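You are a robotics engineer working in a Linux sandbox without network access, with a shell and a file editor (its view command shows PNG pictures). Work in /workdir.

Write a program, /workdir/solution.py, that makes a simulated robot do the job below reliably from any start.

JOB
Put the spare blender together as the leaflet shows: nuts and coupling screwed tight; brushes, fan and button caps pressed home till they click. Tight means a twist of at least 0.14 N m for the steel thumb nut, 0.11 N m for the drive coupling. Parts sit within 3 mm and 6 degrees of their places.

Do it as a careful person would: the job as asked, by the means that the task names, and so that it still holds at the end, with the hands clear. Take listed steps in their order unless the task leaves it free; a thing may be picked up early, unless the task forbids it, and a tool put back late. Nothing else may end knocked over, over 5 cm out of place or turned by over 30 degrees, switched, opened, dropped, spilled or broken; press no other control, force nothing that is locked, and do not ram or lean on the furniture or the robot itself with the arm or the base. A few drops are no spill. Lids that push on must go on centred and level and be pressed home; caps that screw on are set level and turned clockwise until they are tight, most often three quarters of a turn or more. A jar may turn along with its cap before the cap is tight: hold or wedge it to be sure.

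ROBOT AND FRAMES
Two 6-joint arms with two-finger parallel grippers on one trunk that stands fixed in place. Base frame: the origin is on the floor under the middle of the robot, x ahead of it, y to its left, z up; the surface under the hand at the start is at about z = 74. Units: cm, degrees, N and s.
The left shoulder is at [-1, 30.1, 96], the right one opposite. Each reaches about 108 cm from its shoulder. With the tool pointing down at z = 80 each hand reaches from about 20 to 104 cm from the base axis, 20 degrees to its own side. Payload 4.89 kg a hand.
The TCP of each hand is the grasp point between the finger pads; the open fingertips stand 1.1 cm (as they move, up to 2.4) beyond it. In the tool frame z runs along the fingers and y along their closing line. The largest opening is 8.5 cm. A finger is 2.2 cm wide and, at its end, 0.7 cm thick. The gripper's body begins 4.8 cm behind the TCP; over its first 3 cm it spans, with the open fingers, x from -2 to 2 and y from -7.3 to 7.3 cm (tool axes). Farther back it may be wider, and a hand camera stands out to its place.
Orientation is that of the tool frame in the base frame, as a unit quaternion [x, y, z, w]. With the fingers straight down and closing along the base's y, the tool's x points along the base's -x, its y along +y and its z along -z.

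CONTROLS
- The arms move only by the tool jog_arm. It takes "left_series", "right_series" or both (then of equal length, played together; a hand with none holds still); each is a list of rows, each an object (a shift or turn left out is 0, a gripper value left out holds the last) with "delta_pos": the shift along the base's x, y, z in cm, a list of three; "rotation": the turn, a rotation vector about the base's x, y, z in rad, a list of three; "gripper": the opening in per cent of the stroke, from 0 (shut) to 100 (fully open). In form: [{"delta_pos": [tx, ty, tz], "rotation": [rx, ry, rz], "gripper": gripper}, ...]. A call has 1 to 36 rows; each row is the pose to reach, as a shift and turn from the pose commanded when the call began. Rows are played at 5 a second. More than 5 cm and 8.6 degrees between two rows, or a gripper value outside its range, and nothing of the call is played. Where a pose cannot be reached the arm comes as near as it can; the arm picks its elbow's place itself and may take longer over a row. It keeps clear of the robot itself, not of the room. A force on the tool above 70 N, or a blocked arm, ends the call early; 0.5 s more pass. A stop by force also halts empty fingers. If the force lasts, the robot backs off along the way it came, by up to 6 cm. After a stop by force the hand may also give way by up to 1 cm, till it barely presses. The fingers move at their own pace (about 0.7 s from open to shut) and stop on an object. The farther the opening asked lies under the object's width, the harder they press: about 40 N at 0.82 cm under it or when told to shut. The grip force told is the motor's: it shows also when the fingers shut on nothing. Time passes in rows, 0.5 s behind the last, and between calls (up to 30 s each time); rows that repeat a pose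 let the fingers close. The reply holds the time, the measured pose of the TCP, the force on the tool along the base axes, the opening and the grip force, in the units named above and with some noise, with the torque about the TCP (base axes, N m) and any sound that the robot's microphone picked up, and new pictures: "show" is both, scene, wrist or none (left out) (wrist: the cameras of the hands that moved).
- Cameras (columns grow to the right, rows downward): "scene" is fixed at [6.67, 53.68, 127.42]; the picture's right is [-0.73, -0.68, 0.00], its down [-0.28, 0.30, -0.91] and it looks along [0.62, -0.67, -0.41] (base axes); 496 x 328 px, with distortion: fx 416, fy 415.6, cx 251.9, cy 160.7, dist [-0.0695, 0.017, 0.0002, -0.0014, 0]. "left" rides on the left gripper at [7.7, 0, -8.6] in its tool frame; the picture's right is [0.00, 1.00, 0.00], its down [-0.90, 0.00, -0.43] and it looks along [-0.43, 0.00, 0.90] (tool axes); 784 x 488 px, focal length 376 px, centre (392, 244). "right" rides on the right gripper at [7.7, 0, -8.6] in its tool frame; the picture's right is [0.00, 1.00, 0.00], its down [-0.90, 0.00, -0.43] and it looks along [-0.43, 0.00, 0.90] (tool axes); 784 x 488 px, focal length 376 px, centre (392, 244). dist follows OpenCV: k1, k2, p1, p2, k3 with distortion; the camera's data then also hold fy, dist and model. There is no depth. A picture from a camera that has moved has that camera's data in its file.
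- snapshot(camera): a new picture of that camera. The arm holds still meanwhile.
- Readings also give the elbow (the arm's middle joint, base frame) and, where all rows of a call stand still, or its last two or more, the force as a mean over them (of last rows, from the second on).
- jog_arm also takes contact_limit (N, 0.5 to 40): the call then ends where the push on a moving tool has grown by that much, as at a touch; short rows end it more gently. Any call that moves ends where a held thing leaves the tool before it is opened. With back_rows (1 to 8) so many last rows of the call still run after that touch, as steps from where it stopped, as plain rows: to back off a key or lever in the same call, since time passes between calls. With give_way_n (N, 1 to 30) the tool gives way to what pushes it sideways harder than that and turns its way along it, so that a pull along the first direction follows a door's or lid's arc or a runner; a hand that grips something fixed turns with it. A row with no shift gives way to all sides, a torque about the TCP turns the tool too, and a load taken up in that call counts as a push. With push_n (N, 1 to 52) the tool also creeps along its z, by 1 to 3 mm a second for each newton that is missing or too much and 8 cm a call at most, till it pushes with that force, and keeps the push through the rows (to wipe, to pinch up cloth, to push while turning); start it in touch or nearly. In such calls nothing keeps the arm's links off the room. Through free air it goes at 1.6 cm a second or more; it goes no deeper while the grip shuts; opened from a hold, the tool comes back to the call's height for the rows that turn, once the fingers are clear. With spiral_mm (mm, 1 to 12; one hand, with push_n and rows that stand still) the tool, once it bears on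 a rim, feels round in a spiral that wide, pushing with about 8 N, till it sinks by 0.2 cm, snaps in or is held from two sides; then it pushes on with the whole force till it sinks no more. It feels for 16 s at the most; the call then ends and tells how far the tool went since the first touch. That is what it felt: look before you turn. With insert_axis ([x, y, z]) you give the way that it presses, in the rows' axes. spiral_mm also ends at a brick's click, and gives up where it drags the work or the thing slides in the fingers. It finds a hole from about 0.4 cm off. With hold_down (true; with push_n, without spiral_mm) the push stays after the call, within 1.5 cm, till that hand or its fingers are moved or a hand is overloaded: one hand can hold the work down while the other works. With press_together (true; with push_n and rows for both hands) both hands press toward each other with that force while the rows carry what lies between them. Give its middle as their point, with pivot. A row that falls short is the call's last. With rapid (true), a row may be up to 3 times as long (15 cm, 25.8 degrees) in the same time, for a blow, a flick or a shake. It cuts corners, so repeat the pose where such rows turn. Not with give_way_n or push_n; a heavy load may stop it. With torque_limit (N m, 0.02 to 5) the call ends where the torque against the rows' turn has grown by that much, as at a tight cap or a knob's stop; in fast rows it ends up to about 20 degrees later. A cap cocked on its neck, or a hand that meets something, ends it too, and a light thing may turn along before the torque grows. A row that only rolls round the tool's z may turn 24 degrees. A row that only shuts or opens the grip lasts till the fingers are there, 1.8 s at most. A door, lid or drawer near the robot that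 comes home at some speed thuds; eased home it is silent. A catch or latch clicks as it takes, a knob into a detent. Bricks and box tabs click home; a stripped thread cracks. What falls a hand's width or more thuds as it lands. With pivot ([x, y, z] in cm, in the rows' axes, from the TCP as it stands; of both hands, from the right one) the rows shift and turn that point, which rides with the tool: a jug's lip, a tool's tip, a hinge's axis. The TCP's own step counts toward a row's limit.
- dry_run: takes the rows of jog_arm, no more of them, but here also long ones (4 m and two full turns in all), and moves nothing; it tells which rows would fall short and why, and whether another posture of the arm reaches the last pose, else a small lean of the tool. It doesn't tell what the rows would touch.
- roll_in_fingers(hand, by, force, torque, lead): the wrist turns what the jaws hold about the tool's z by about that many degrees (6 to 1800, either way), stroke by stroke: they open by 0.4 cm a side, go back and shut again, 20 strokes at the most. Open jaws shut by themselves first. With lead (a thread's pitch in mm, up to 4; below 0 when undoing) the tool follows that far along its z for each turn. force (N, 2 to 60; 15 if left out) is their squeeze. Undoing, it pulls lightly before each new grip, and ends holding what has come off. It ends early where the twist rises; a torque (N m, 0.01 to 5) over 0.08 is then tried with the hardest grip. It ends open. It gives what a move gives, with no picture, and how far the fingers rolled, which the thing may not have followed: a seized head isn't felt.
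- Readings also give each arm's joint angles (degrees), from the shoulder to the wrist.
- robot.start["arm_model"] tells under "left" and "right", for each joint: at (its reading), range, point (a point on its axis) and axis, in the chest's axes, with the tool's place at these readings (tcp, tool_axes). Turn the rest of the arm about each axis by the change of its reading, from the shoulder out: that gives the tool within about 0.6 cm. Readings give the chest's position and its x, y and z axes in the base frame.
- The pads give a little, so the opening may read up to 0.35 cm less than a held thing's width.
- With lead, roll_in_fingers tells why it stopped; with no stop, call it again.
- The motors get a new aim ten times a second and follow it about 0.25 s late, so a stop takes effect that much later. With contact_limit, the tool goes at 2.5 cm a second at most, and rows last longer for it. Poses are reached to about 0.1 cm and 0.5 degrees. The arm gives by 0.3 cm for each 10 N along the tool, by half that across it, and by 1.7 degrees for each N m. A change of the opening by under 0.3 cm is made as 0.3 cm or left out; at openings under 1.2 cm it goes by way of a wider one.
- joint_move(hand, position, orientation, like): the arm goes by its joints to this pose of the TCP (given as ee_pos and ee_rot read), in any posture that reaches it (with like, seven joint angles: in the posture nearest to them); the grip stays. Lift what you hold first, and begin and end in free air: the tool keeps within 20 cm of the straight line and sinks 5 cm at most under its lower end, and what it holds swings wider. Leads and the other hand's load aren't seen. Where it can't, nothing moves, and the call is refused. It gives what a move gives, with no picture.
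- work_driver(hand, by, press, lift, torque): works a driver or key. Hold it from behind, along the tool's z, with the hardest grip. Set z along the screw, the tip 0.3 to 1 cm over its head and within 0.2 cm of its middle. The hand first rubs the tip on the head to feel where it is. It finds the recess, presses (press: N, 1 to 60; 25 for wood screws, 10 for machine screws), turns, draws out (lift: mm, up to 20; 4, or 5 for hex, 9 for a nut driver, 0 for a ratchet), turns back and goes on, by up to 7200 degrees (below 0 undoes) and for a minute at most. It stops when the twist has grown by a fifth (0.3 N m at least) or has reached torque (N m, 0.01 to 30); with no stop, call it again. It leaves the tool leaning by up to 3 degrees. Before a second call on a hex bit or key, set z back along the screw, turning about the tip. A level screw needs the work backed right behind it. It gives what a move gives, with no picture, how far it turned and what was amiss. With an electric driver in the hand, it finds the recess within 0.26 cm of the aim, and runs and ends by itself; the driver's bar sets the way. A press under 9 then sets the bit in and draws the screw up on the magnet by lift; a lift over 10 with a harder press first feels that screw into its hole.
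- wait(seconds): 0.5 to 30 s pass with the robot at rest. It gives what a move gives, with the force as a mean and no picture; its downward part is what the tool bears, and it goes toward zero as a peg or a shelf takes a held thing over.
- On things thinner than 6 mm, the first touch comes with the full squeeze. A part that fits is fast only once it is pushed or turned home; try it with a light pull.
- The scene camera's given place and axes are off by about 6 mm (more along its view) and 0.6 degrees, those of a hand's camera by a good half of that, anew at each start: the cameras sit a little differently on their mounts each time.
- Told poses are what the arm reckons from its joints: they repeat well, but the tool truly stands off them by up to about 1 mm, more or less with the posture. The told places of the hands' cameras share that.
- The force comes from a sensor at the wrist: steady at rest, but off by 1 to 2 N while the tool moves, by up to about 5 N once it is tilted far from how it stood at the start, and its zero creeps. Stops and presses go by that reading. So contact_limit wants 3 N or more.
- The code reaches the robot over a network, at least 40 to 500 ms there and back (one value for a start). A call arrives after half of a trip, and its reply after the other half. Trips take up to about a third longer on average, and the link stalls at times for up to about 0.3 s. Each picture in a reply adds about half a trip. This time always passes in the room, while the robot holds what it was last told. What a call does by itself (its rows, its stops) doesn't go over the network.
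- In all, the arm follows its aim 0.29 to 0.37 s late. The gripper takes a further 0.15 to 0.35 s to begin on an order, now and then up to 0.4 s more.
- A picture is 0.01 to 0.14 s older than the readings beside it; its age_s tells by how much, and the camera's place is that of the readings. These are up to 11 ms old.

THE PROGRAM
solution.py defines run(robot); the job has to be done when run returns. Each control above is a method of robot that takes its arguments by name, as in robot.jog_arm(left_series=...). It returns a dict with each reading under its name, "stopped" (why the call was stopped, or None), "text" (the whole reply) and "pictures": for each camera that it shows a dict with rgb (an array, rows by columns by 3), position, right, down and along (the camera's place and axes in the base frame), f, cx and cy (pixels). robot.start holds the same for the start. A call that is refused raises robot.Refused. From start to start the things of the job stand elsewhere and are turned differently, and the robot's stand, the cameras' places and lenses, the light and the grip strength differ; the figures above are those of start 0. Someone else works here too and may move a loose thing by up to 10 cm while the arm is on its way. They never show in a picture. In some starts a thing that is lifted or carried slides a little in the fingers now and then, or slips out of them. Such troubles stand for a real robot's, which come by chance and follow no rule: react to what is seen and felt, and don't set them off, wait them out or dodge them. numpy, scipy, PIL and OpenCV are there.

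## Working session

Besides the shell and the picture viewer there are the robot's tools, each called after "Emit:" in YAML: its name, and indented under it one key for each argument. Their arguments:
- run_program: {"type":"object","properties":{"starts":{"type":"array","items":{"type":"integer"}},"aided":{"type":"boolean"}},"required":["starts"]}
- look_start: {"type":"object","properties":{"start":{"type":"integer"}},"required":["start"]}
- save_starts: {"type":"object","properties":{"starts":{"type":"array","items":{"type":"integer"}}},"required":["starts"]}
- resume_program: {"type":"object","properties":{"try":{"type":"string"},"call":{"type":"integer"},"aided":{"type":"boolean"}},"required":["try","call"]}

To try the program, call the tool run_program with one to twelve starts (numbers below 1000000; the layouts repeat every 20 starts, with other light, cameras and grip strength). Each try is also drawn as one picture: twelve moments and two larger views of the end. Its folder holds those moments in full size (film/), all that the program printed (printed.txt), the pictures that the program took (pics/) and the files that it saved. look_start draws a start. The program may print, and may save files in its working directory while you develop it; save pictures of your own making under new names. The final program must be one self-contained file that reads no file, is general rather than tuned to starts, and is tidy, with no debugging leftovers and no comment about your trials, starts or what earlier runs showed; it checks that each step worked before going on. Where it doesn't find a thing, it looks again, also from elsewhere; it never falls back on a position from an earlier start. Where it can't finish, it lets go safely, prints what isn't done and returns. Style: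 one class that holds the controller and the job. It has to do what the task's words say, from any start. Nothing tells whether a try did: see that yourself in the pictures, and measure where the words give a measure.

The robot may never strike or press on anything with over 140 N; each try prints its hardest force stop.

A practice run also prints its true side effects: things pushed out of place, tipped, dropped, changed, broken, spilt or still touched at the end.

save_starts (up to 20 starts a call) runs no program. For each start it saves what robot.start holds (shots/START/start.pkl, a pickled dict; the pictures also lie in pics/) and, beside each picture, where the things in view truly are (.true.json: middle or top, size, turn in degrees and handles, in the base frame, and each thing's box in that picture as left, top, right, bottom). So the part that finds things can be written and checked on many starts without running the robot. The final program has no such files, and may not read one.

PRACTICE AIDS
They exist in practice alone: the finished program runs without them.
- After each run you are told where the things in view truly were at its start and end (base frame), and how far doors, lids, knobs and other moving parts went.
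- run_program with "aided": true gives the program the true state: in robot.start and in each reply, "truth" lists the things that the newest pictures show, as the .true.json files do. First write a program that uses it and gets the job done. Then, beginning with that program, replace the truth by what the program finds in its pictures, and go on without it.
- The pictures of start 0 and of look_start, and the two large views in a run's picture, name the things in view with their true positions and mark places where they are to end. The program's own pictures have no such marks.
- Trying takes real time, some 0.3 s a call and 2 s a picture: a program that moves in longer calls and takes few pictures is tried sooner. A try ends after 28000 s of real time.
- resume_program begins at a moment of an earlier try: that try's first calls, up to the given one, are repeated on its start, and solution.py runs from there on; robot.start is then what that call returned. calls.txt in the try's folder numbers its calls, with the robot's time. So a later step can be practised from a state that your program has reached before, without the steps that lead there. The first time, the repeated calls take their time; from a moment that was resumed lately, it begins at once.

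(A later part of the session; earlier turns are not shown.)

```bash
cd /workdir; sed -n 1,560p final/solution.py
```

```text
"""Puts the spare blender together.

The hand cameras find the parts by laying the edges of simple solid models on their pictures. Each part is then
taken, carried over its seat, felt into it, pressed or screwed home and checked. Units: cm, degrees, N and s.
"""
from functools import lru_cache
from itertools import product
from types import SimpleNamespace as Record

import cv2
import numpy as np
from numpy.linalg import inv as inverse, norm
from scipy.optimize import least_squares
from scipy.spatial import cKDTree
from scipy.spatial.transform import Rotation

TABLE = 74.0
PAIR = (-1, 1)
HANDS = ('right', 'left')
OTHER = dict(zip(HANDS, HANDS[::-1]))
MISHAPS = RuntimeError, ValueError, IndexError
TOP, FOOT, SIDES = 1, 2, 4
ALL = TOP | FOOT | SIDES
MIX = np.array([[0.4, 0.9, 0.3], [0.45, -0.9, 0.5], [0.15, 0, -0.8]], np.float32)
UNMIX = inverse(MIX)

# Log brightness, red over green and green over blue, all against the table's wood; then their tolerances.
PAINTS = {
    'wood': (0.0, 0.0, 0.0, 0.7, 0.07, 0.09), 'orange': (-0.25, 0.44, 0.36, 0.5, 0.16, 0.22),
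    'white': (0.45, -0.17, -0.26, 0.3, 0.08, 0.12), 'cream': (0.3, -0.14, -0.19, 0.45, 0.07, 0.1),
    'steel': (-0.05, -0.18, -0.32, 0.4, 0.08, 0.12), 'grey': (-0.6, -0.21, -0.36, 0.4, 0.08, 0.12),
    'black': (-1.1, -0.17, -0.32, 0.45, 0.1, 0.15), 'brass': (-0.4, 0.05, 0.65, 0.55, 0.12, 0.3),
    'lacquer': (-0.9, -0.8, 0.08, 0.6, 0.35, 0.25), 'navy': (-0.6, -0.4, -0.95, 0.6, 0.25, 0.35),
    'green': (-0.35, -0.72, 0.3, 0.5, 0.25, 0.22), 'blue': (-0.4, -0.8, -0.8, 0.5, 0.3, 0.25),
    'yellow': (-0.05, -0.02, 0.85, 0.5, 0.12, 0.3), 'red': (-0.45, 0.85, -0.38, 0.5, 0.3, 0.22),
    'nylon': (-0.15, -0.18, -0.28, 0.55, 0.06, 0.08),
}


def frame(position=(0, 0, 0), turn=(0, 0, 0)):
    pose = np.eye(4)
    pose[:3, :3] = Rotation.from_rotvec(np.radians(turn)).as_matrix()
    pose[:3, 3] = position
    return pose


def spin(angle):
    return frame(turn=(0, 0, angle))


def pointing(position, yaw=0.0, lean=0.0):
    return frame(position, (0, 0, yaw)) @ frame(turn=(0, 180 + lean, 0))


def shifted(pose, shift):
    pose = pose.copy()
    pose[:3, 3] += shift
    return pose


def raised(pose, height):
    return shifted(pose, (0, 0, height))


def turned(pose, turn):
    return frame(pose[:3, 3], turn) @ shifted(pose, -pose[:3, 3])


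def levelled(pose, height):
    return frame((*pose[:2, 3], height), (0, 0, np.degrees(np.arctan2(pose[1, 0], pose[0, 0]))))


def carry(pose, points):
    return np.asarray(points) @ pose[:3, :3].T + pose[:3, 3]


def turn_of(matrix):
    return np.degrees(Rotation.from_matrix(matrix[:3, :3]).as_rotvec())


def slab(x, y, half_x, half_y, corner, low, high, paint=None, edges=ALL, hole=False):
    return x, y, half_x, half_y, corner, low, high, edges, hole, list(PAINTS).index(paint) if paint else -1


def disc(x, y, radius, low, high, paint=None, edges=ALL):
    return slab(x, y, radius, radius, radius, low, high, paint, edges)


def bore(x, y, radius, low, high, edges=TOP):
    return slab(x, y, radius, radius, radius, low, high, None, edges, True)


def distances(solids, points):
    points = points[..., None, :]
    gap_x = np.abs(points[..., 0] - solids[:, 0]) - solids[:, 2] + solids[:, 4]
    gap_y = np.abs(points[..., 1] - solids[:, 1]) - solids[:, 3] + solids[:, 4]
    flat = np.hypot(gap_x.clip(0), gap_y.clip(0)) + np.maximum(gap_x, gap_y).clip(None, 0) - solids[:, 4]
    tall = np.maximum(solids[:, 5] - points[..., 2], points[..., 2] - solids[:, 6]) - 0.1 * solids[:, 8]
    return np.hypot(flat.clip(0), tall.clip(0)) + np.maximum(flat, tall).clip(None, 0)


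def distance(solids, points):
    each, holes = distances(solids, points), solids[:, 8] > 0
    nearest = each[..., ~holes].min(-1)
    return np.maximum(nearest, -each[..., holes].min(-1)) if holes.any() else nearest


def bounds(solids):
    middle = np.array([0, 0, (solids[:, 5].min() + solids[:, 6].max()) / 2])
    across = (norm(np.abs(solids[:, :2]) + solids[:, 2:4] - solids[:, 4:5], axis=1) + solids[:, 4]).max()
    return middle, across, np.hypot(across, np.ptp(solids[:, 5:7]) / 2)


def cast(solids, pose, origins, ends, margin=0.0):
    """The way that each ray goes till it enters the solids; infinite where it misses them."""
    origins, ends = np.broadcast_arrays(carry(inverse(pose), origins), carry(inverse(pose), ends))
    lengths = norm(ends - origins, axis=1)
    ways = (ends - origins) / lengths[:, None]
    middle, _, size = bounds(solids)
    along = ((middle - origins) * ways).sum(1)
    live = np.flatnonzero((((middle - origins) ** 2).sum(1) - along ** 2 < size ** 2) & (along > -size))
    gone, limit = np.maximum(along - size, 0.07), np.minimum(along + size, lengths - margin)
    hits = np.full(len(origins), np.inf)
    while len(live):
        gap = distance(solids, origins[live] + ways[live] * gone[live, None])
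        hits[live[gap < -0.02]] = gone[live[gap < -0.02]]
        gone[live] += np.maximum(gap, 0.05 + 0.02 * np.minimum(gone[live], 3))
        live = live[(gap >= -0.02) & (gone[live] < limit[live])]
    return hits


def rim(half_x, half_y, corner, step):
    pieces = []
    for quarter in range(4):
        a, b = (half_y, half_x) if quarter % 2 else (half_x, half_y)
        count = int(round(2 * (b - corner) / step))
        along = ((np.arange(count) + 0.5) / max(count, 1) * 2 - 1) * (b - corner)
        line = np.array([a + 1j * along, np.full(count, 1j)])
        count = max(int(round(np.pi / 2 * corner / step)), 3 * (corner == a))
        arc = np.exp(0.5j * np.pi * (np.arange(count) + 0.5) / max(count, 1))
        bend = np.array([complex(a - corner, b - corner) + corner * arc, 1j * arc])
        pieces.append(np.hstack([line, bend]) * 1j ** quarter)
    return np.hstack(pieces)


def outline(solids, eye, step):
    """Points on the edges that may show from the eye, and the edges' directions."""
    rows = [np.zeros((0, 6))]
    for x, y, half_x, half_y, corner, low, high, edges, _, _ in solids[solids[:, 7] > 0]:
        at, way = rim(half_x, half_y, corner, step)
        for flag, z in ((TOP, high), (FOOT, low)):
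            if int(edges) & flag:
                rows.append(np.c_[x + at.real, y + at.imag, np.full(len(at), z), way.real, way.imag, 0 * at.real])
        toward = complex(eye[0] - x, eye[1] - y)
        if int(edges) & SIDES and corner == half_x == half_y and abs(toward) > corner:
            sides = [corner * np.exp(1j * (np.angle(toward) + j * np.arccos(corner / abs(toward)))) for j in PAIR]
        elif int(edges) & SIDES and corner == 0:
            sides = [complex(i * half_x, j * half_y) for i, j in product(PAIR, PAIR)]
        else:
            sides = []
        for side in sides:
            heights = np.arange(low + step / 2, high, step)
            rows.append(np.outer(heights, (0, 0, 1, 0, 0, 0)) + (x + side.real, y + side.imag, 0, 0, 0, 1))
    rows = np.vstack(rows)
    return rows[:, :3], rows[:, 3:]


def patches(solids, pose, eye, count=16):
    """Points of the painted surfaces that face the eye, and the numbers of their paints."""
    middle, _, size = bounds(solids)
    middle = carry(pose, middle)
    across = np.linalg.svd((middle - eye)[None])[2][1:]
    line = np.linspace(-size, size, count)
    ends = 2 * (middle + np.array(list(product(line, line))) @ across) - eye
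    hits = cast(solids, pose, eye[None], ends)
    ways = (ends - eye)[np.isfinite(hits)]
    points = eye + ways * (hits[np.isfinite(hits)] / norm(ways, axis=1))[:, None]
    filled = solids[solids[:, 8] == 0]
    paints = filled[distances(filled, carry(inverse(pose), points)).argmin(1), 9].astype(int)
    return points[paints >= 0], paints[paints >= 0]


STUDS = [(2.2 + 2.7 * i, 2.7 * j) for i in PAIR for j in PAIR]
RODS = [(-2.6, 5.5 * j) for j in PAIR]
BUTTONS = {'green': (-5.8, 4.8), 'blue': (-5.8, 1.6), 'yellow': (-5.8, -1.6), 'red': (-5.8, -4.8)}
SHAPES = {name: np.array(solids, float) for name, solids in {
    'plate': [slab(0, 0, 8.3, 7, 1.45, 0, 1.53, 'grey', TOP), disc(-5.7, -4.5, 1.07, 1.53, 2.75, 'black'),
              bore(-5.7, -4.5, 0.85, 1.63, 2.75, 0), slab(-5.5, 1.6, 0.67, 3.47, 0.1, 1.53, 2.96, 'black')]
             + [disc(x, y, 0.25, 1.53, 4.15, None, 0) for x, y in STUDS]
             + [disc(x, y, 0.26, 1.53, 11.1, None, SIDES) for x, y in RODS]
             + [disc(x, y, 0.3, 11.1, 12.88, None, SIDES) for x, y in RODS]
             + [disc(x, y, 0.19, 12.8, 13.0, None, TOP) for x, y in RODS],
    'block': [slab(0, 0, 1.4, 4.18, 0.3, 0, 1.93, 'grey', TOP)] + [bore(0, 2.4 * j, 0.33, 0.2, 1.93) for j in PAIR],
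    'holder': [slab(0, 0, 2.0, 3.98, 0.4, 0, 1.3, 'grey', TOP), slab(0, 0, 0.145, 3.07, 0, 0.2, 1.3, None, TOP, True)],
    'mount': [disc(0, 0, 0.79, 0, 1.38, 'orange'), bore(0, 0, 0.32, 0, 1.38, TOP | FOOT)],
    'motor': [slab(0, 0, 3.48, 4.19, 0.55, 0, 0.4, 'grey', TOP), disc(0, 0, 2.2, 0.4, 5.1, 'steel', TOP),
              disc(0, 0, 2.56, 1.4, 4.1), disc(0, 0, 1.89, 5.1, 5.5, 'steel', TOP),
              disc(0, 0, 0.39, 5.5, 10.25, None, TOP | SIDES)]
             + [bore(2.7 * i, 2.7 * j, 0.36, 0, 0.4) for i in PAIR for j in PAIR]
             + [disc(0, 3.35 * j, 0.75, 0.4, 3.78, 'black') for j in PAIR]
             + [bore(0, 3.35 * j, 0.33, 2, 3.78) for j in PAIR],
    'brush': [disc(0, 0, 0.31, 0.1, 1.5, 'black', FOOT | SIDES), disc(0, 0, 0.68, 1.5, 2.88, 'brass')],
    'fan': [disc(0, 0, 2.7, 0, 0.15, 'nylon', TOP), disc(0, 0, 2.4, 0.15, 1.2, 'nylon', 0),
            disc(0, 0, 0.8, 0, 1.35, 'nylon', TOP), bore(0, 0, 0.41, 0, 1.35)],
    'capacitor': [disc(0, 0, 0.79, 0, 3.0, 'navy', FOOT | SIDES), disc(0, 0, 0.77, 3.0, 3.17, 'steel', TOP)],
    'board': [slab(0, 0, 0.1, 3, 0, 0, 5.5, 'lacquer'), slab(-0.6, 1.58, 0.5, 0.8, 0, 2.0, 3.2, 'black'),
              slab(-0.2, -1.22, 0.1, 0.87, 0, 2.2, 2.9, 'black', 0)],
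    'housing': [slab(0, 0, 8.3, 7, 1.45, 0, 9.2, 'cream'), slab(0, 0, 7.92, 6.62, 1.07, 0, 9.2, None, TOP | FOOT, True)],
    'deck': [slab(0, 0, 8.3, 7, 1.45, 0, 0.55, 'grey', TOP), disc(2.2, 0, 4.4, 0.55, 2.15, 'grey', TOP),
             bore(2.2, 0, 4.0, 0.65, 2.15), bore(2.2, 0, 0.55, 0, 0.55)]
            + [bore(x, y, 0.34, 0, 0.55) for x, y in RODS]
            + [disc(x, y, 0.87, 0.45, 0.6, None, TOP) for x, y in BUTTONS.values()]
            + [disc(x, y, 0.28, 0.55, 1.3, None, 0) for x, y in BUTTONS.values()],
    'nut': [disc(0, 0, 0.57, 0, 0.6, 'steel', FOOT | SIDES), disc(0, 0, 1.03, 0.6, 1.98, 'steel'),
            bore(0, 0, 0.3, 0, 1.98, TOP | FOOT)],
    'seal': [disc(0, 0, 1.3, 0, 0.88, 'white'), bore(0, 0, 0.42, 0, 0.88, TOP | FOOT)],
    'coupling': [disc(0, 0, 1.49, 0, 1.37, 'black'), disc(0, 0, 0.05, 1.37, 2.0, None, 0), bore(0, 0, 0.42, 0, 0.9, FOOT)],
    **{colour: [disc(0, 0, 1.02, 0, 1.15, colour), disc(0, 0, 0.86, 1.15, 1.3, colour, TOP), bore(0, 0, 0.33, 0, 0.7, FOOT)]
       for colour in BUTTONS},
    'shaft': [disc(0, 0, 0.25, -0.1, 0, None, TOP), disc(0, 0, 0.41, -1.0, -0.3, None, TOP)],
    'rod': [disc(0, 0, 0.18, -0.1, 0, None, TOP), disc(0, 0, 0.33, -1.3, -0.15, None, TOP | SIDES)],
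}.items()}


def reach_of_tips(width):
    return 2.43 - 0.0235 * (width - 1) ** 2


def finger_solids(width):
    tip, swing = reach_of_tips(width), np.arccos((width / 2 - 0.57) / 5.75) - 1.0
    knuckle = np.array([3.06 + 3.17 * np.cos(swing), 3.17 * np.sin(swing) - 8.35])
    link = np.linspace((width / 2 + 2.55, tip - 5.1), knuckle, 4)
    solids = []
    for j in PAIR:
        solids += [slab(0, j * (width / 2 + 0.37), 1.12, 0.37, 0, tip - 3.9, tip + 0.03),
                   slab(0, j * (width / 2 + 1.0), 0.85, 0.35, 0, tip - 3.9, tip - 0.6),
                   slab(0, j * (width / 2 + 1.7), 1.6, 1.65, 0, tip - 6.0, tip - 3.8),
                   slab(0, j * (width / 4 + 1.2), 2.0, 0.9 + width / 4 * 0.5, 0, -8.0, tip - 4.0)]
        for (near, low), (far, high) in zip(link, link[1:]):
            solids.append(slab(0, j * (max(near, far) - 0.6), 1.6, 1.4, 0, high - 0.8, low))
    return np.array(solids, float)


def hand_solids(width):
    return np.vstack([finger_solids(width), slab(0, 0, 2, 4.5, 0, -8, -4.8), slab(0, 0, 3.1, 4.3, 1, -10, -7.8),
                      disc(0, 0, 4, -20, -10), slab(-4.3, 0, 1.3, 1.8, 0, -12, -8.2), slab(6.6, 0, 3.5, 1.6, 0, -12, -8.1)])


@lru_cache(None)
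def skin(kind):
    points = []
    for x, y, half_x, half_y, corner, low, high, *_ in SHAPES[kind]:
        at = rim(half_x, half_y, corner, 0.3 + 0.025 * half_x)[0] + complex(x, y)
        points += [np.c_[at.real, at.imag, np.full(len(at), z)] for z in np.linspace(high, low, int(high - low) + 2)]
    return np.vstack(points)


def corners(solids):
    signs = np.array(list(product(PAIR, PAIR, PAIR)))
    middles = np.c_[solids[:, :2], solids[:, 5:7].mean(1)]
    halves = np.c_[solids[:, 2:4], np.ptp(solids[:, 5:7], axis=1) / 2]
    return middles[:, None] + halves[:, None] * signs


def posture(hand, pose):
    """The arm's posture for a pose of its tool, with balls that cover its links; None if out of reach."""
    mirror = np.array([1, 1 if hand == 'right' else -1, 1.0])
    base, up = np.array([6, -42, 96.0]), np.array([0, 0, 1.0])
    tool_x, tool_z = pose[:3, 0] * mirror, pose[:3, 2] * mirror
    wrist = pose[:3, 3] * mirror - base - 24.2 * tool_z
    if norm(wrist[:2]) < 25:
        return None
    swing = np.arctan2(wrist[1], wrist[0]) - np.arcsin(13.4 / norm(wrist[:2]))
    out, side = np.array([np.cos(swing), np.sin(swing), 0]), np.array([-np.sin(swing), np.cos(swing), 0])
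    pitch = np.arctan2(-tool_z @ out, -tool_z[2])
    link = out * np.cos(pitch) - up * np.sin(pitch)
    end = wrist - 10 * link - 12.7 * side
    bend = ((end @ out) ** 2 + end[2] ** 2 - 42.5 ** 2 - 39.2 ** 2) / (2 * 42.5 * 39.2)
    if abs(bend) >= 1:
        return None
    bend = np.arccos(bend)
    lift = np.arctan2(end @ out, end[2]) - np.arctan2(39.2 * np.sin(bend), 42.5 + 39.2 * np.cos(bend))
    roll = np.arctan2(-tool_x @ np.cross(tool_z, link), -tool_x @ link)
    elbow = 42.5 * (out * np.sin(lift) + up * np.cos(lift)) + 0.7 * side
    balls = [(elbow + side, 6.0), ((elbow + 2 * end) / 3, 6.0), ((elbow + 6 * end) / 7, 6.0), (end, 6.1),
             (end + 6 * side, 4.3), (wrist - 11.8 * link, 4.3), (wrist - 5 * link, 4.3),
             (wrist - 1.8 * tool_z, 4.3), (wrist + 5 * tool_z, 4.0)]
    return Record(bend=np.degrees(bend), roll=np.degrees(roll), skew=np.degrees(np.arcsin(tool_z @ side)),
                  balls=np.array([[*((centre + base) * mirror), radius] for centre, radius in balls]))


def hull(arm, tool):
    """Balls that cover an arm with its hand."""
    return np.vstack([arm.balls, np.c_[carry(tool, [(0, 0, -2), (0, 0, -10), (7, 0, -10)]), (5, 5, 4)]])


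def sample(image, pixels):
    flat = pixels.reshape(-1, 2).astype(np.float32)
    flat = np.vstack([flat, np.zeros((-len(flat) % 1024 or 1024, 2), np.float32)]).reshape(-1, 1024, 2)
    values = cv2.remap(image, flat, None, cv2.INTER_LINEAR)
    return values.reshape(-1, *image.shape[2:])[:pixels.size // 2].reshape(*pixels.shape[:-1], *image.shape[2:])


def edge_field(mixed):
    """Per pixel the doubled angle of the gradient, as a vector that nears length 1 on a clear edge."""
    dx, dy = (cv2.Sobel(mixed, cv2.CV_32F, *order) / 8 for order in ((1, 0), (0, 1)))
    xx, xy, yy = (cv2.transform(a * b, np.ones((1, 3), np.float32)) for a, b in ((dx, dx), (dx, dy), (dy, dy)))
    return np.dstack([xx - yy, 2 * xy]) / (xx + yy + (0.03 * (mixed[..., 0] + 25)) ** 2)[..., None]


def shade_of(mixed):
    """Log brightness, red over green and green over blue."""
    return np.log((mixed @ UNMIX).clip(0) + 8) @ np.array([[1 / 3, 1, 0], [1 / 3, -1, 1], [1 / 3, 0, -1]], np.float32)


def likeness(shades, paints):
    table = np.array(list(PAINTS.values()), np.float32)[paints]
    return np.exp(-0.5 * (((shades - table[..., :3]) / table[..., 3:]) ** 2).sum(-1))


def stance(kind, tilt):
    """The pose of a thing that rests at the origin, tipped over by a multiple of 90 degrees."""
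    if kind == 'board' and not tilt:
        return frame((0, 0, 0.2), (0, -3.5, 0))
    pose = frame(turn=(0, tilt, 0)) @ frame(-bounds(SHAPES[kind])[0])
    return raised(pose, -carry(pose, corners(SHAPES[kind]))[..., 2].min())


def pinch(point, yaw, lean, width):
    """The tool pose that brings the lowest corners of pads, this far apart, down to the point."""
    aside = np.clip(lean / 45, -1, 1) * 1.1
    pose = pointing(point, yaw, lean) @ frame((aside, 0, -reach_of_tips(width)))
    return raised(pose, (1.1 - abs(aside)) * np.sin(np.radians(abs(lean))))


def between(start, goal, step, detour=0):
    """Tool poses on the way from one to the other, with lean and yaw changing evenly."""
    def split(pose):
        axis = np.cross((0, 0, -1), pose[:3, 2])
        lean = axis / (norm(axis) + 1e-9) * np.degrees(np.arctan2(norm(axis), -pose[2, 2]))
        level = frame(turn=-lean) @ pose
        return np.r_[pose[:3, 3], lean, np.degrees(np.arctan2(-level[1, 0], -level[0, 0]))]
    a, b = split(start), split(goal)
    b[6] = a[6] + (b[6] - a[6] + 180) % 360 - 180 + 360 * detour
    count = int(max(norm(b[:3] - a[:3]) / step, (norm(b[3:6] - a[3:6]) + abs(b[6] - a[6])) / 8)) + 1
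    return [frame(c[:3], c[3:6]) @ pointing((0, 0, 0), c[6]) for c in np.linspace(a, b, count + 1)[1:]]


def route(hand, start, goal, step=4.0):
    """The way between two tool poses on which the wrist stays within half a turn of its middle."""
    for detour in (0, 1, -1):
        path = between(start, goal, step, detour)
        rolls = [arm.roll for arm in (posture(hand, pose) for pose in [start] + path) if arm]
        if np.abs(np.diff(rolls)).max(initial=0) < 90:
            return path
    return between(start, goal, step)


def part(count=1, period=0, width=0.0, low=0.0, holds=((0, 0, None),), squeeze=1.0, tilts=(0,), offsets=(0,)):
    """Number, the turn after which it looks the same (0: any), and where and how hard the fingers take it."""
    return Record(count=count, period=period, width=width, low=low, holds=holds, squeeze=squeeze, tilts=tilts,
                  offsets=offsets)


KINDS = {
    'deck': part(1, 360, 0.55, 0.8, [(2.2 + 4.15 * np.cos(np.radians(a)), 4.15 * np.sin(np.radians(a)), a + 90)
                                     for a in range(105, 256, 15)]),
    'plate': part(1, 360),
    'housing': part(1, 180, 0.38, 6.7, [(8.11 * j, y, 90) for j in PAIR for y in (-3, 0, 3)]
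                    + [(x, 6.81 * j, 0) for j in PAIR for x in (-4, -2, 0, 2, 4)]),
    'motor': part(1, 180, 5.1, 3.9, [(0, 0, yaw) for yaw in range(30, 151, 15)]),
    'block': part(1, 180),
    'board': part(1, 360, 0.2, 3.6, [(0, 0, 90)], tilts=(0, 90, 270)),
    'holder': part(1, 180),
    'fan': part(width=5.4, low=0.15),
    'coupling': part(width=2.98, low=0.25, tilts=(0, 90, 180)),
    'seal': part(width=2.6, low=0.15, squeeze=0.8),
    **{colour: part(width=2.04, low=0.25, tilts=(0, 90, 180)) for colour in BUTTONS},
    'mount': part(4, width=1.58, low=0.4, squeeze=0.5, tilts=(0, 90)),
    'nut': part(2, width=2.08, low=0.6, tilts=(0, 90, 180)),
    'capacitor': part(width=1.58, low=1.7, squeeze=0.6, tilts=(0, 90, 180)),
    'brush': part(2, width=1.36, low=2.0, tilts=(90, 180), offsets=(0, -0.45, 0.45)),
}


def step(kind, host, at, entry, caught, short=0.0, tight=False, click=False, twist=0.0, guide=None):
    """A part's seat on its host; how far above that it first touches, how far above it its guide has surely caught it,
    and how far above it the fingers let go; how it is made fast, and what it goes onto."""
    return Record(kind=kind, host=host, seat=frame(at), entry=entry - short, caught=caught - short, short=short,
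                  tight=tight or click, click=click, twist=twist, guide=guide)


STEPS = [
    *(step('mount', 'plate', (x, y, 1.53), 2.62, 2.0, short=0.8) for x, y in STUDS),
    step('motor', 'plate', (2.2, 0, 2.98), 1.2, 0.5),
    *(step('brush', 'motor', (0, 3.35 * j, 2.26), 1.4, 0.95, click=True) for j in PAIR),
    step('fan', 'motor', (0, 0, 5.5), 4.85, 1.0, click=True, guide='shaft'),
    step('capacitor', 'plate', (-5.7, -4.5, 1.6), 1.15, 0.45),
    step('board', 'plate', (-5.5, 1.6, 1.7), 1.25, 0.6),
    step('housing', 'plate', (0, 0, 1.6), 11.6, 0.45),
    step('deck', 'plate', (0, 0, 10.78), 2.6, 0.45),
    *(step('nut', 'deck', (x, y, 0.65), 1.42, 1.05, twist=0.14, guide='rod') for x, y in RODS),
    step('seal', 'deck', (2.2, 0, 0.54), 2.04, 1.76, tight=True, guide='shaft'),
    step('coupling', 'seal', (0, 0, 0.9), 1.14, 0.85, twist=0.11),
    *(step(colour, 'deck', (x, y, 0.73), 0.7, 0.32, click=True) for colour, (x, y) in BUTTONS.items()),
]
BULKY = ('motor', 'housing', 'deck')
STANDS = {'brush': 'block', 'board': 'holder'}
HANDOVER = frame((62, 0, 101), (0, 0, -45)) @ frame(turn=(12, 0, 0))
MOUNT_DOUBT = [0.4] * 6
LEANS = (0, -15, 15, -30, 30, -45, 45)
AREA = (18, -75), (112, 40)
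CELL = 0.25
LEVELS = np.array([0.2, 0.7, 1.3, 2.0, 3.2, 5.3, 9.2])


@lru_cache(None)
def template(kind, tilt):
    """Edge points with their directions, and surface points with their paints, as seen from above."""
    solids, pose = SHAPES[kind], stance(kind, tilt)
    eye, size = np.array([0.01, 0.0, 500.0]), bounds(solids)[1]
    points, ways = outline(solids, carry(inverse(pose), eye), 0.2 + 0.07 * size)
    points, ways = carry(pose, points), ways @ pose[:3, :3].T
    keep = (np.abs(ways[:, 2]) < 0.7) & np.isinf(cast(solids, pose, points, eye[None]))
    spots, paints = patches(solids, pose, eye, 40)
    some = np.random.default_rng(0).permutation(len(spots))[:40]
    return points[keep], np.arctan2(ways[keep, 1], ways[keep, 0]), spots[some], paints[some]


class Job:
    def __init__(self, robot):
        self.robot = robot
        self.state = dict(robot.start)
        self.mount_error = {hand: np.eye(4) for hand in HANDS}
        self.wood = {}
        self.things = []
        self.decoys = []
        self.plate = None
        self.load = None
        self.clicked = False
        self.scans = 0
        self.wall = self.front = self.leaflet = self.middle = self.border = self.vacant = self.parked = None

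    # ---- pictures ----

    def view_of(self, picture, hand, tool, width):
        told = frame(picture['position'])
        told[:3, :3] = Rotation.from_matrix(np.c_[picture['right'], picture['down'], picture['along']]).as_matrix()
        mixed = cv2.GaussianBlur(picture['rgb'].astype(np.float32), (0, 0), 0.7) @ MIX
        view = Record(hand=hand, told=told, focal=picture['f'], centre=np.array([picture['cx'], picture['cy']]) - 0.5,
                      mixed=mixed, edges=edge_field(mixed), clear=np.full(mixed.shape[:2], 255, np.uint8), held=[])
        for pixels in self.project(view, carry(tool, corners(finger_solids(width)))):
            cv2.fillConvexPoly(view.clear, cv2.convexHull(pixels.clip(-5000, 5000).astype(np.int32)), 0)
        view.clear = cv2.erode(view.clear, np.ones((9, 9), np.uint8), borderValue=0)
        return view

    def camera(self, view):
        return view.told @ self.mount_error[view.hand]

    def project(self, view, points):
        local = carry(inverse(self.camera(view)), points)
        return local[..., :2] / np.maximum(local[..., 2:], 1e-3) * view.focal + view.centre

    def unhidden(self, view, points, bodies):
        seen = sample(view.clear, self.project(view, points)) > 127
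        for solids, pose in [*bodies, *view.held]:
            seen[seen] = np.isinf(cast(solids, pose, points[seen], self.camera(view)[None, :3, 3], 2))
        return seen

    def contour(self, view, bodies, screens=(), spacing=4.0):
        eye = self.camera(view)[:3, 3]
        points, ways = [], []
        for solids, pose in bodies:
            at, way = outline(solids, carry(inverse(pose), eye), spacing * norm(eye - pose[:3, 3]) / view.focal)
            points.append(carry(pose, at))
            ways.append(way @ pose[:3, :3].T)
        points, ways = np.vstack(points), np.vstack(ways)
        keep = norm(np.cross(points - eye, ways), axis=1) > 0.3 * norm(points - eye, axis=1)
        keep[keep] = self.unhidden(view, points[keep], [*bodies, *screens])
        return points[keep], ways[keep]

    def normals(self, view, points, ways):
        pixels = self.project(view, points)
        along = self.project(view, points + 0.01 * ways) - pixels
        return pixels, along[..., ::-1] * (-1, 1) / (norm(along, axis=-1, keepdims=True) + 1e-12)

    def edge_match(self, view, points, ways, field):
        pixels, normal = self.normals(view, points, ways)
        field = sample(field, pixels)
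        return field[..., 0] * (normal[..., 0] ** 2 - normal[..., 1] ** 2) + field[..., 1] * 2 * normal.prod(-1)

    def mark_match(self, views, kind, pose, screens):
        """How well the rims of a thing's holes or the board's black block show; a third where they are turned away."""
        rims = SHAPES[kind].copy()
        rims[:, 7] *= (0, 1, 0) if kind == 'board' else rims[:, 8]
        matches = []
        for view in views:
            eye = carry(inverse(pose), self.camera(view)[:3, 3])
            if kind == 'board' or abs(eye[2]) > 0.28 * norm(eye):
                matches += list(self.edge_match(view, *self.contour(view, [(rims, pose)], screens), view.edges))
        return (sum(matches) + 2) / (len(matches) + 6)

    def shades_at(self, view, points):
        return shade_of(sample(view.mixed, self.project(view, points))) - self.wood[view.hand]

    def shadow(self, view, solids, pose):
        """How much darker than elsewhere the table is around a thing."""
        middle, _, size = bounds(solids)
        ring = rim(size + 1, size + 1, size + 1, 0.5)[0]
        shades = self.shades_at(view, carry(pose, middle) + np.c_[ring.real, ring.imag, np.zeros(len(ring))])
        return np.clip(-np.median(np.r_[shades[likeness(shades, 0) > 0.3, 0], 0, 0, 0]), 0, 0.8)

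    def paint_match(self, views, solids, pose, screens):
        found = []
        for view in views:
            points, paints = patches(solids, pose, self.camera(view)[:3, 3])
            seen = self.unhidden(view, points, screens)
            shades, shadow = self.shades_at(view, points[seen]), self.shadow(view, solids, pose)
            found.append(np.maximum(likeness(shades, paints[seen]), likeness(shades + (shadow, 0, 0), paints[seen])))
        found = np.hstack(found)
        return found.sum() / (len(found) + 1)

    def overlap(self, views, kind, pose, screens):
        """How well the shape of a thing covers what is not bare table around it."""
        middle, _, size = bounds(SHAPES[kind])
        line = np.linspace(-size - 0.8, size + 0.8, 26)
        grid = np.array([cell for cell in product(line, line) if norm(cell) < size + 0.8])
        common = either = 0
        for view in views:
            eye = self.camera(view)[:3, 3]
            points = carry(pose, middle) + grid @ np.linalg.svd((carry(pose, middle) - eye)[None])[2][1:]
            points = points[self.unhidden(view, points, ())]
            for solids, place in screens:
                if norm(place[:2, 3] - pose[:2, 3]) < 25:
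                    points = points[np.isinf(cast(solids, place, eye[None], 2 * points - eye))]
            foreign = np.clip(norm(self.shades_at(view, points)[:, 1:] / (0.07, 0.09), axis=1) - 1.5, 0, 1)
            inside = np.isfinite(cast(SHAPES[kind], pose, eye[None], 2 * points - eye))
            common, either = common + (foreign * inside).sum(), either + np.maximum(foreign, inside).sum()
        return (common + 7) / (either + 10)

    @staticmethod
    def nearest_edges(view, pixels, normal, span):
        steps = np.arange(-span - 1.5, span + 1.6, 0.5)
        line = pixels[:, None] + normal[:, None] * steps[:, None]
        across = normal[:, None, ::-1] * (-1, 1)
        profile = sum(sample(view.mixed, line + k * across) for k in (-1, 0, 1)) / 3
        slope = norm(profile[:, 2:] - profile[:, :-2], axis=2)
        strength = slope[:, 1:-1] / (profile[:, 2:-2, 0] + 25)
        peaks = (slope[:, 1:-1] >= slope[:, :-2]) & (slope[:, 1:-1] > slope[:, 2:])
        merit = np.sqrt(strength) * peaks * np.exp(-(steps[2:-2] / span) ** 2)
        index, best = np.arange(len(pixels)), merit.argmax(1)
        before, here, after = (slope[index, best + k] for k in range(3))
        offset = steps[2 + best] + 0.25 * np.clip((before - after) / np.minimum(before - 2 * here + after, -1e-6), -1, 1)
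        return offset, np.clip((strength[index, best] - 0.015) / 0.08, 0, 1) * peaks[index, best]

    def fit(self, views, bodies, pose, doubt, screens=(), spans=(5, 3, 2, 1.5), axes=np.eye(3), calibrate=False):
        """Lays the edges of bodies, given relative to the pose, on those of the views.

        The doubt tells how far the pose may be off along and about the axes."""
        stiffness = 1 / np.r_[doubt, MOUNT_DOUBT if calibrate else []] ** 2
```

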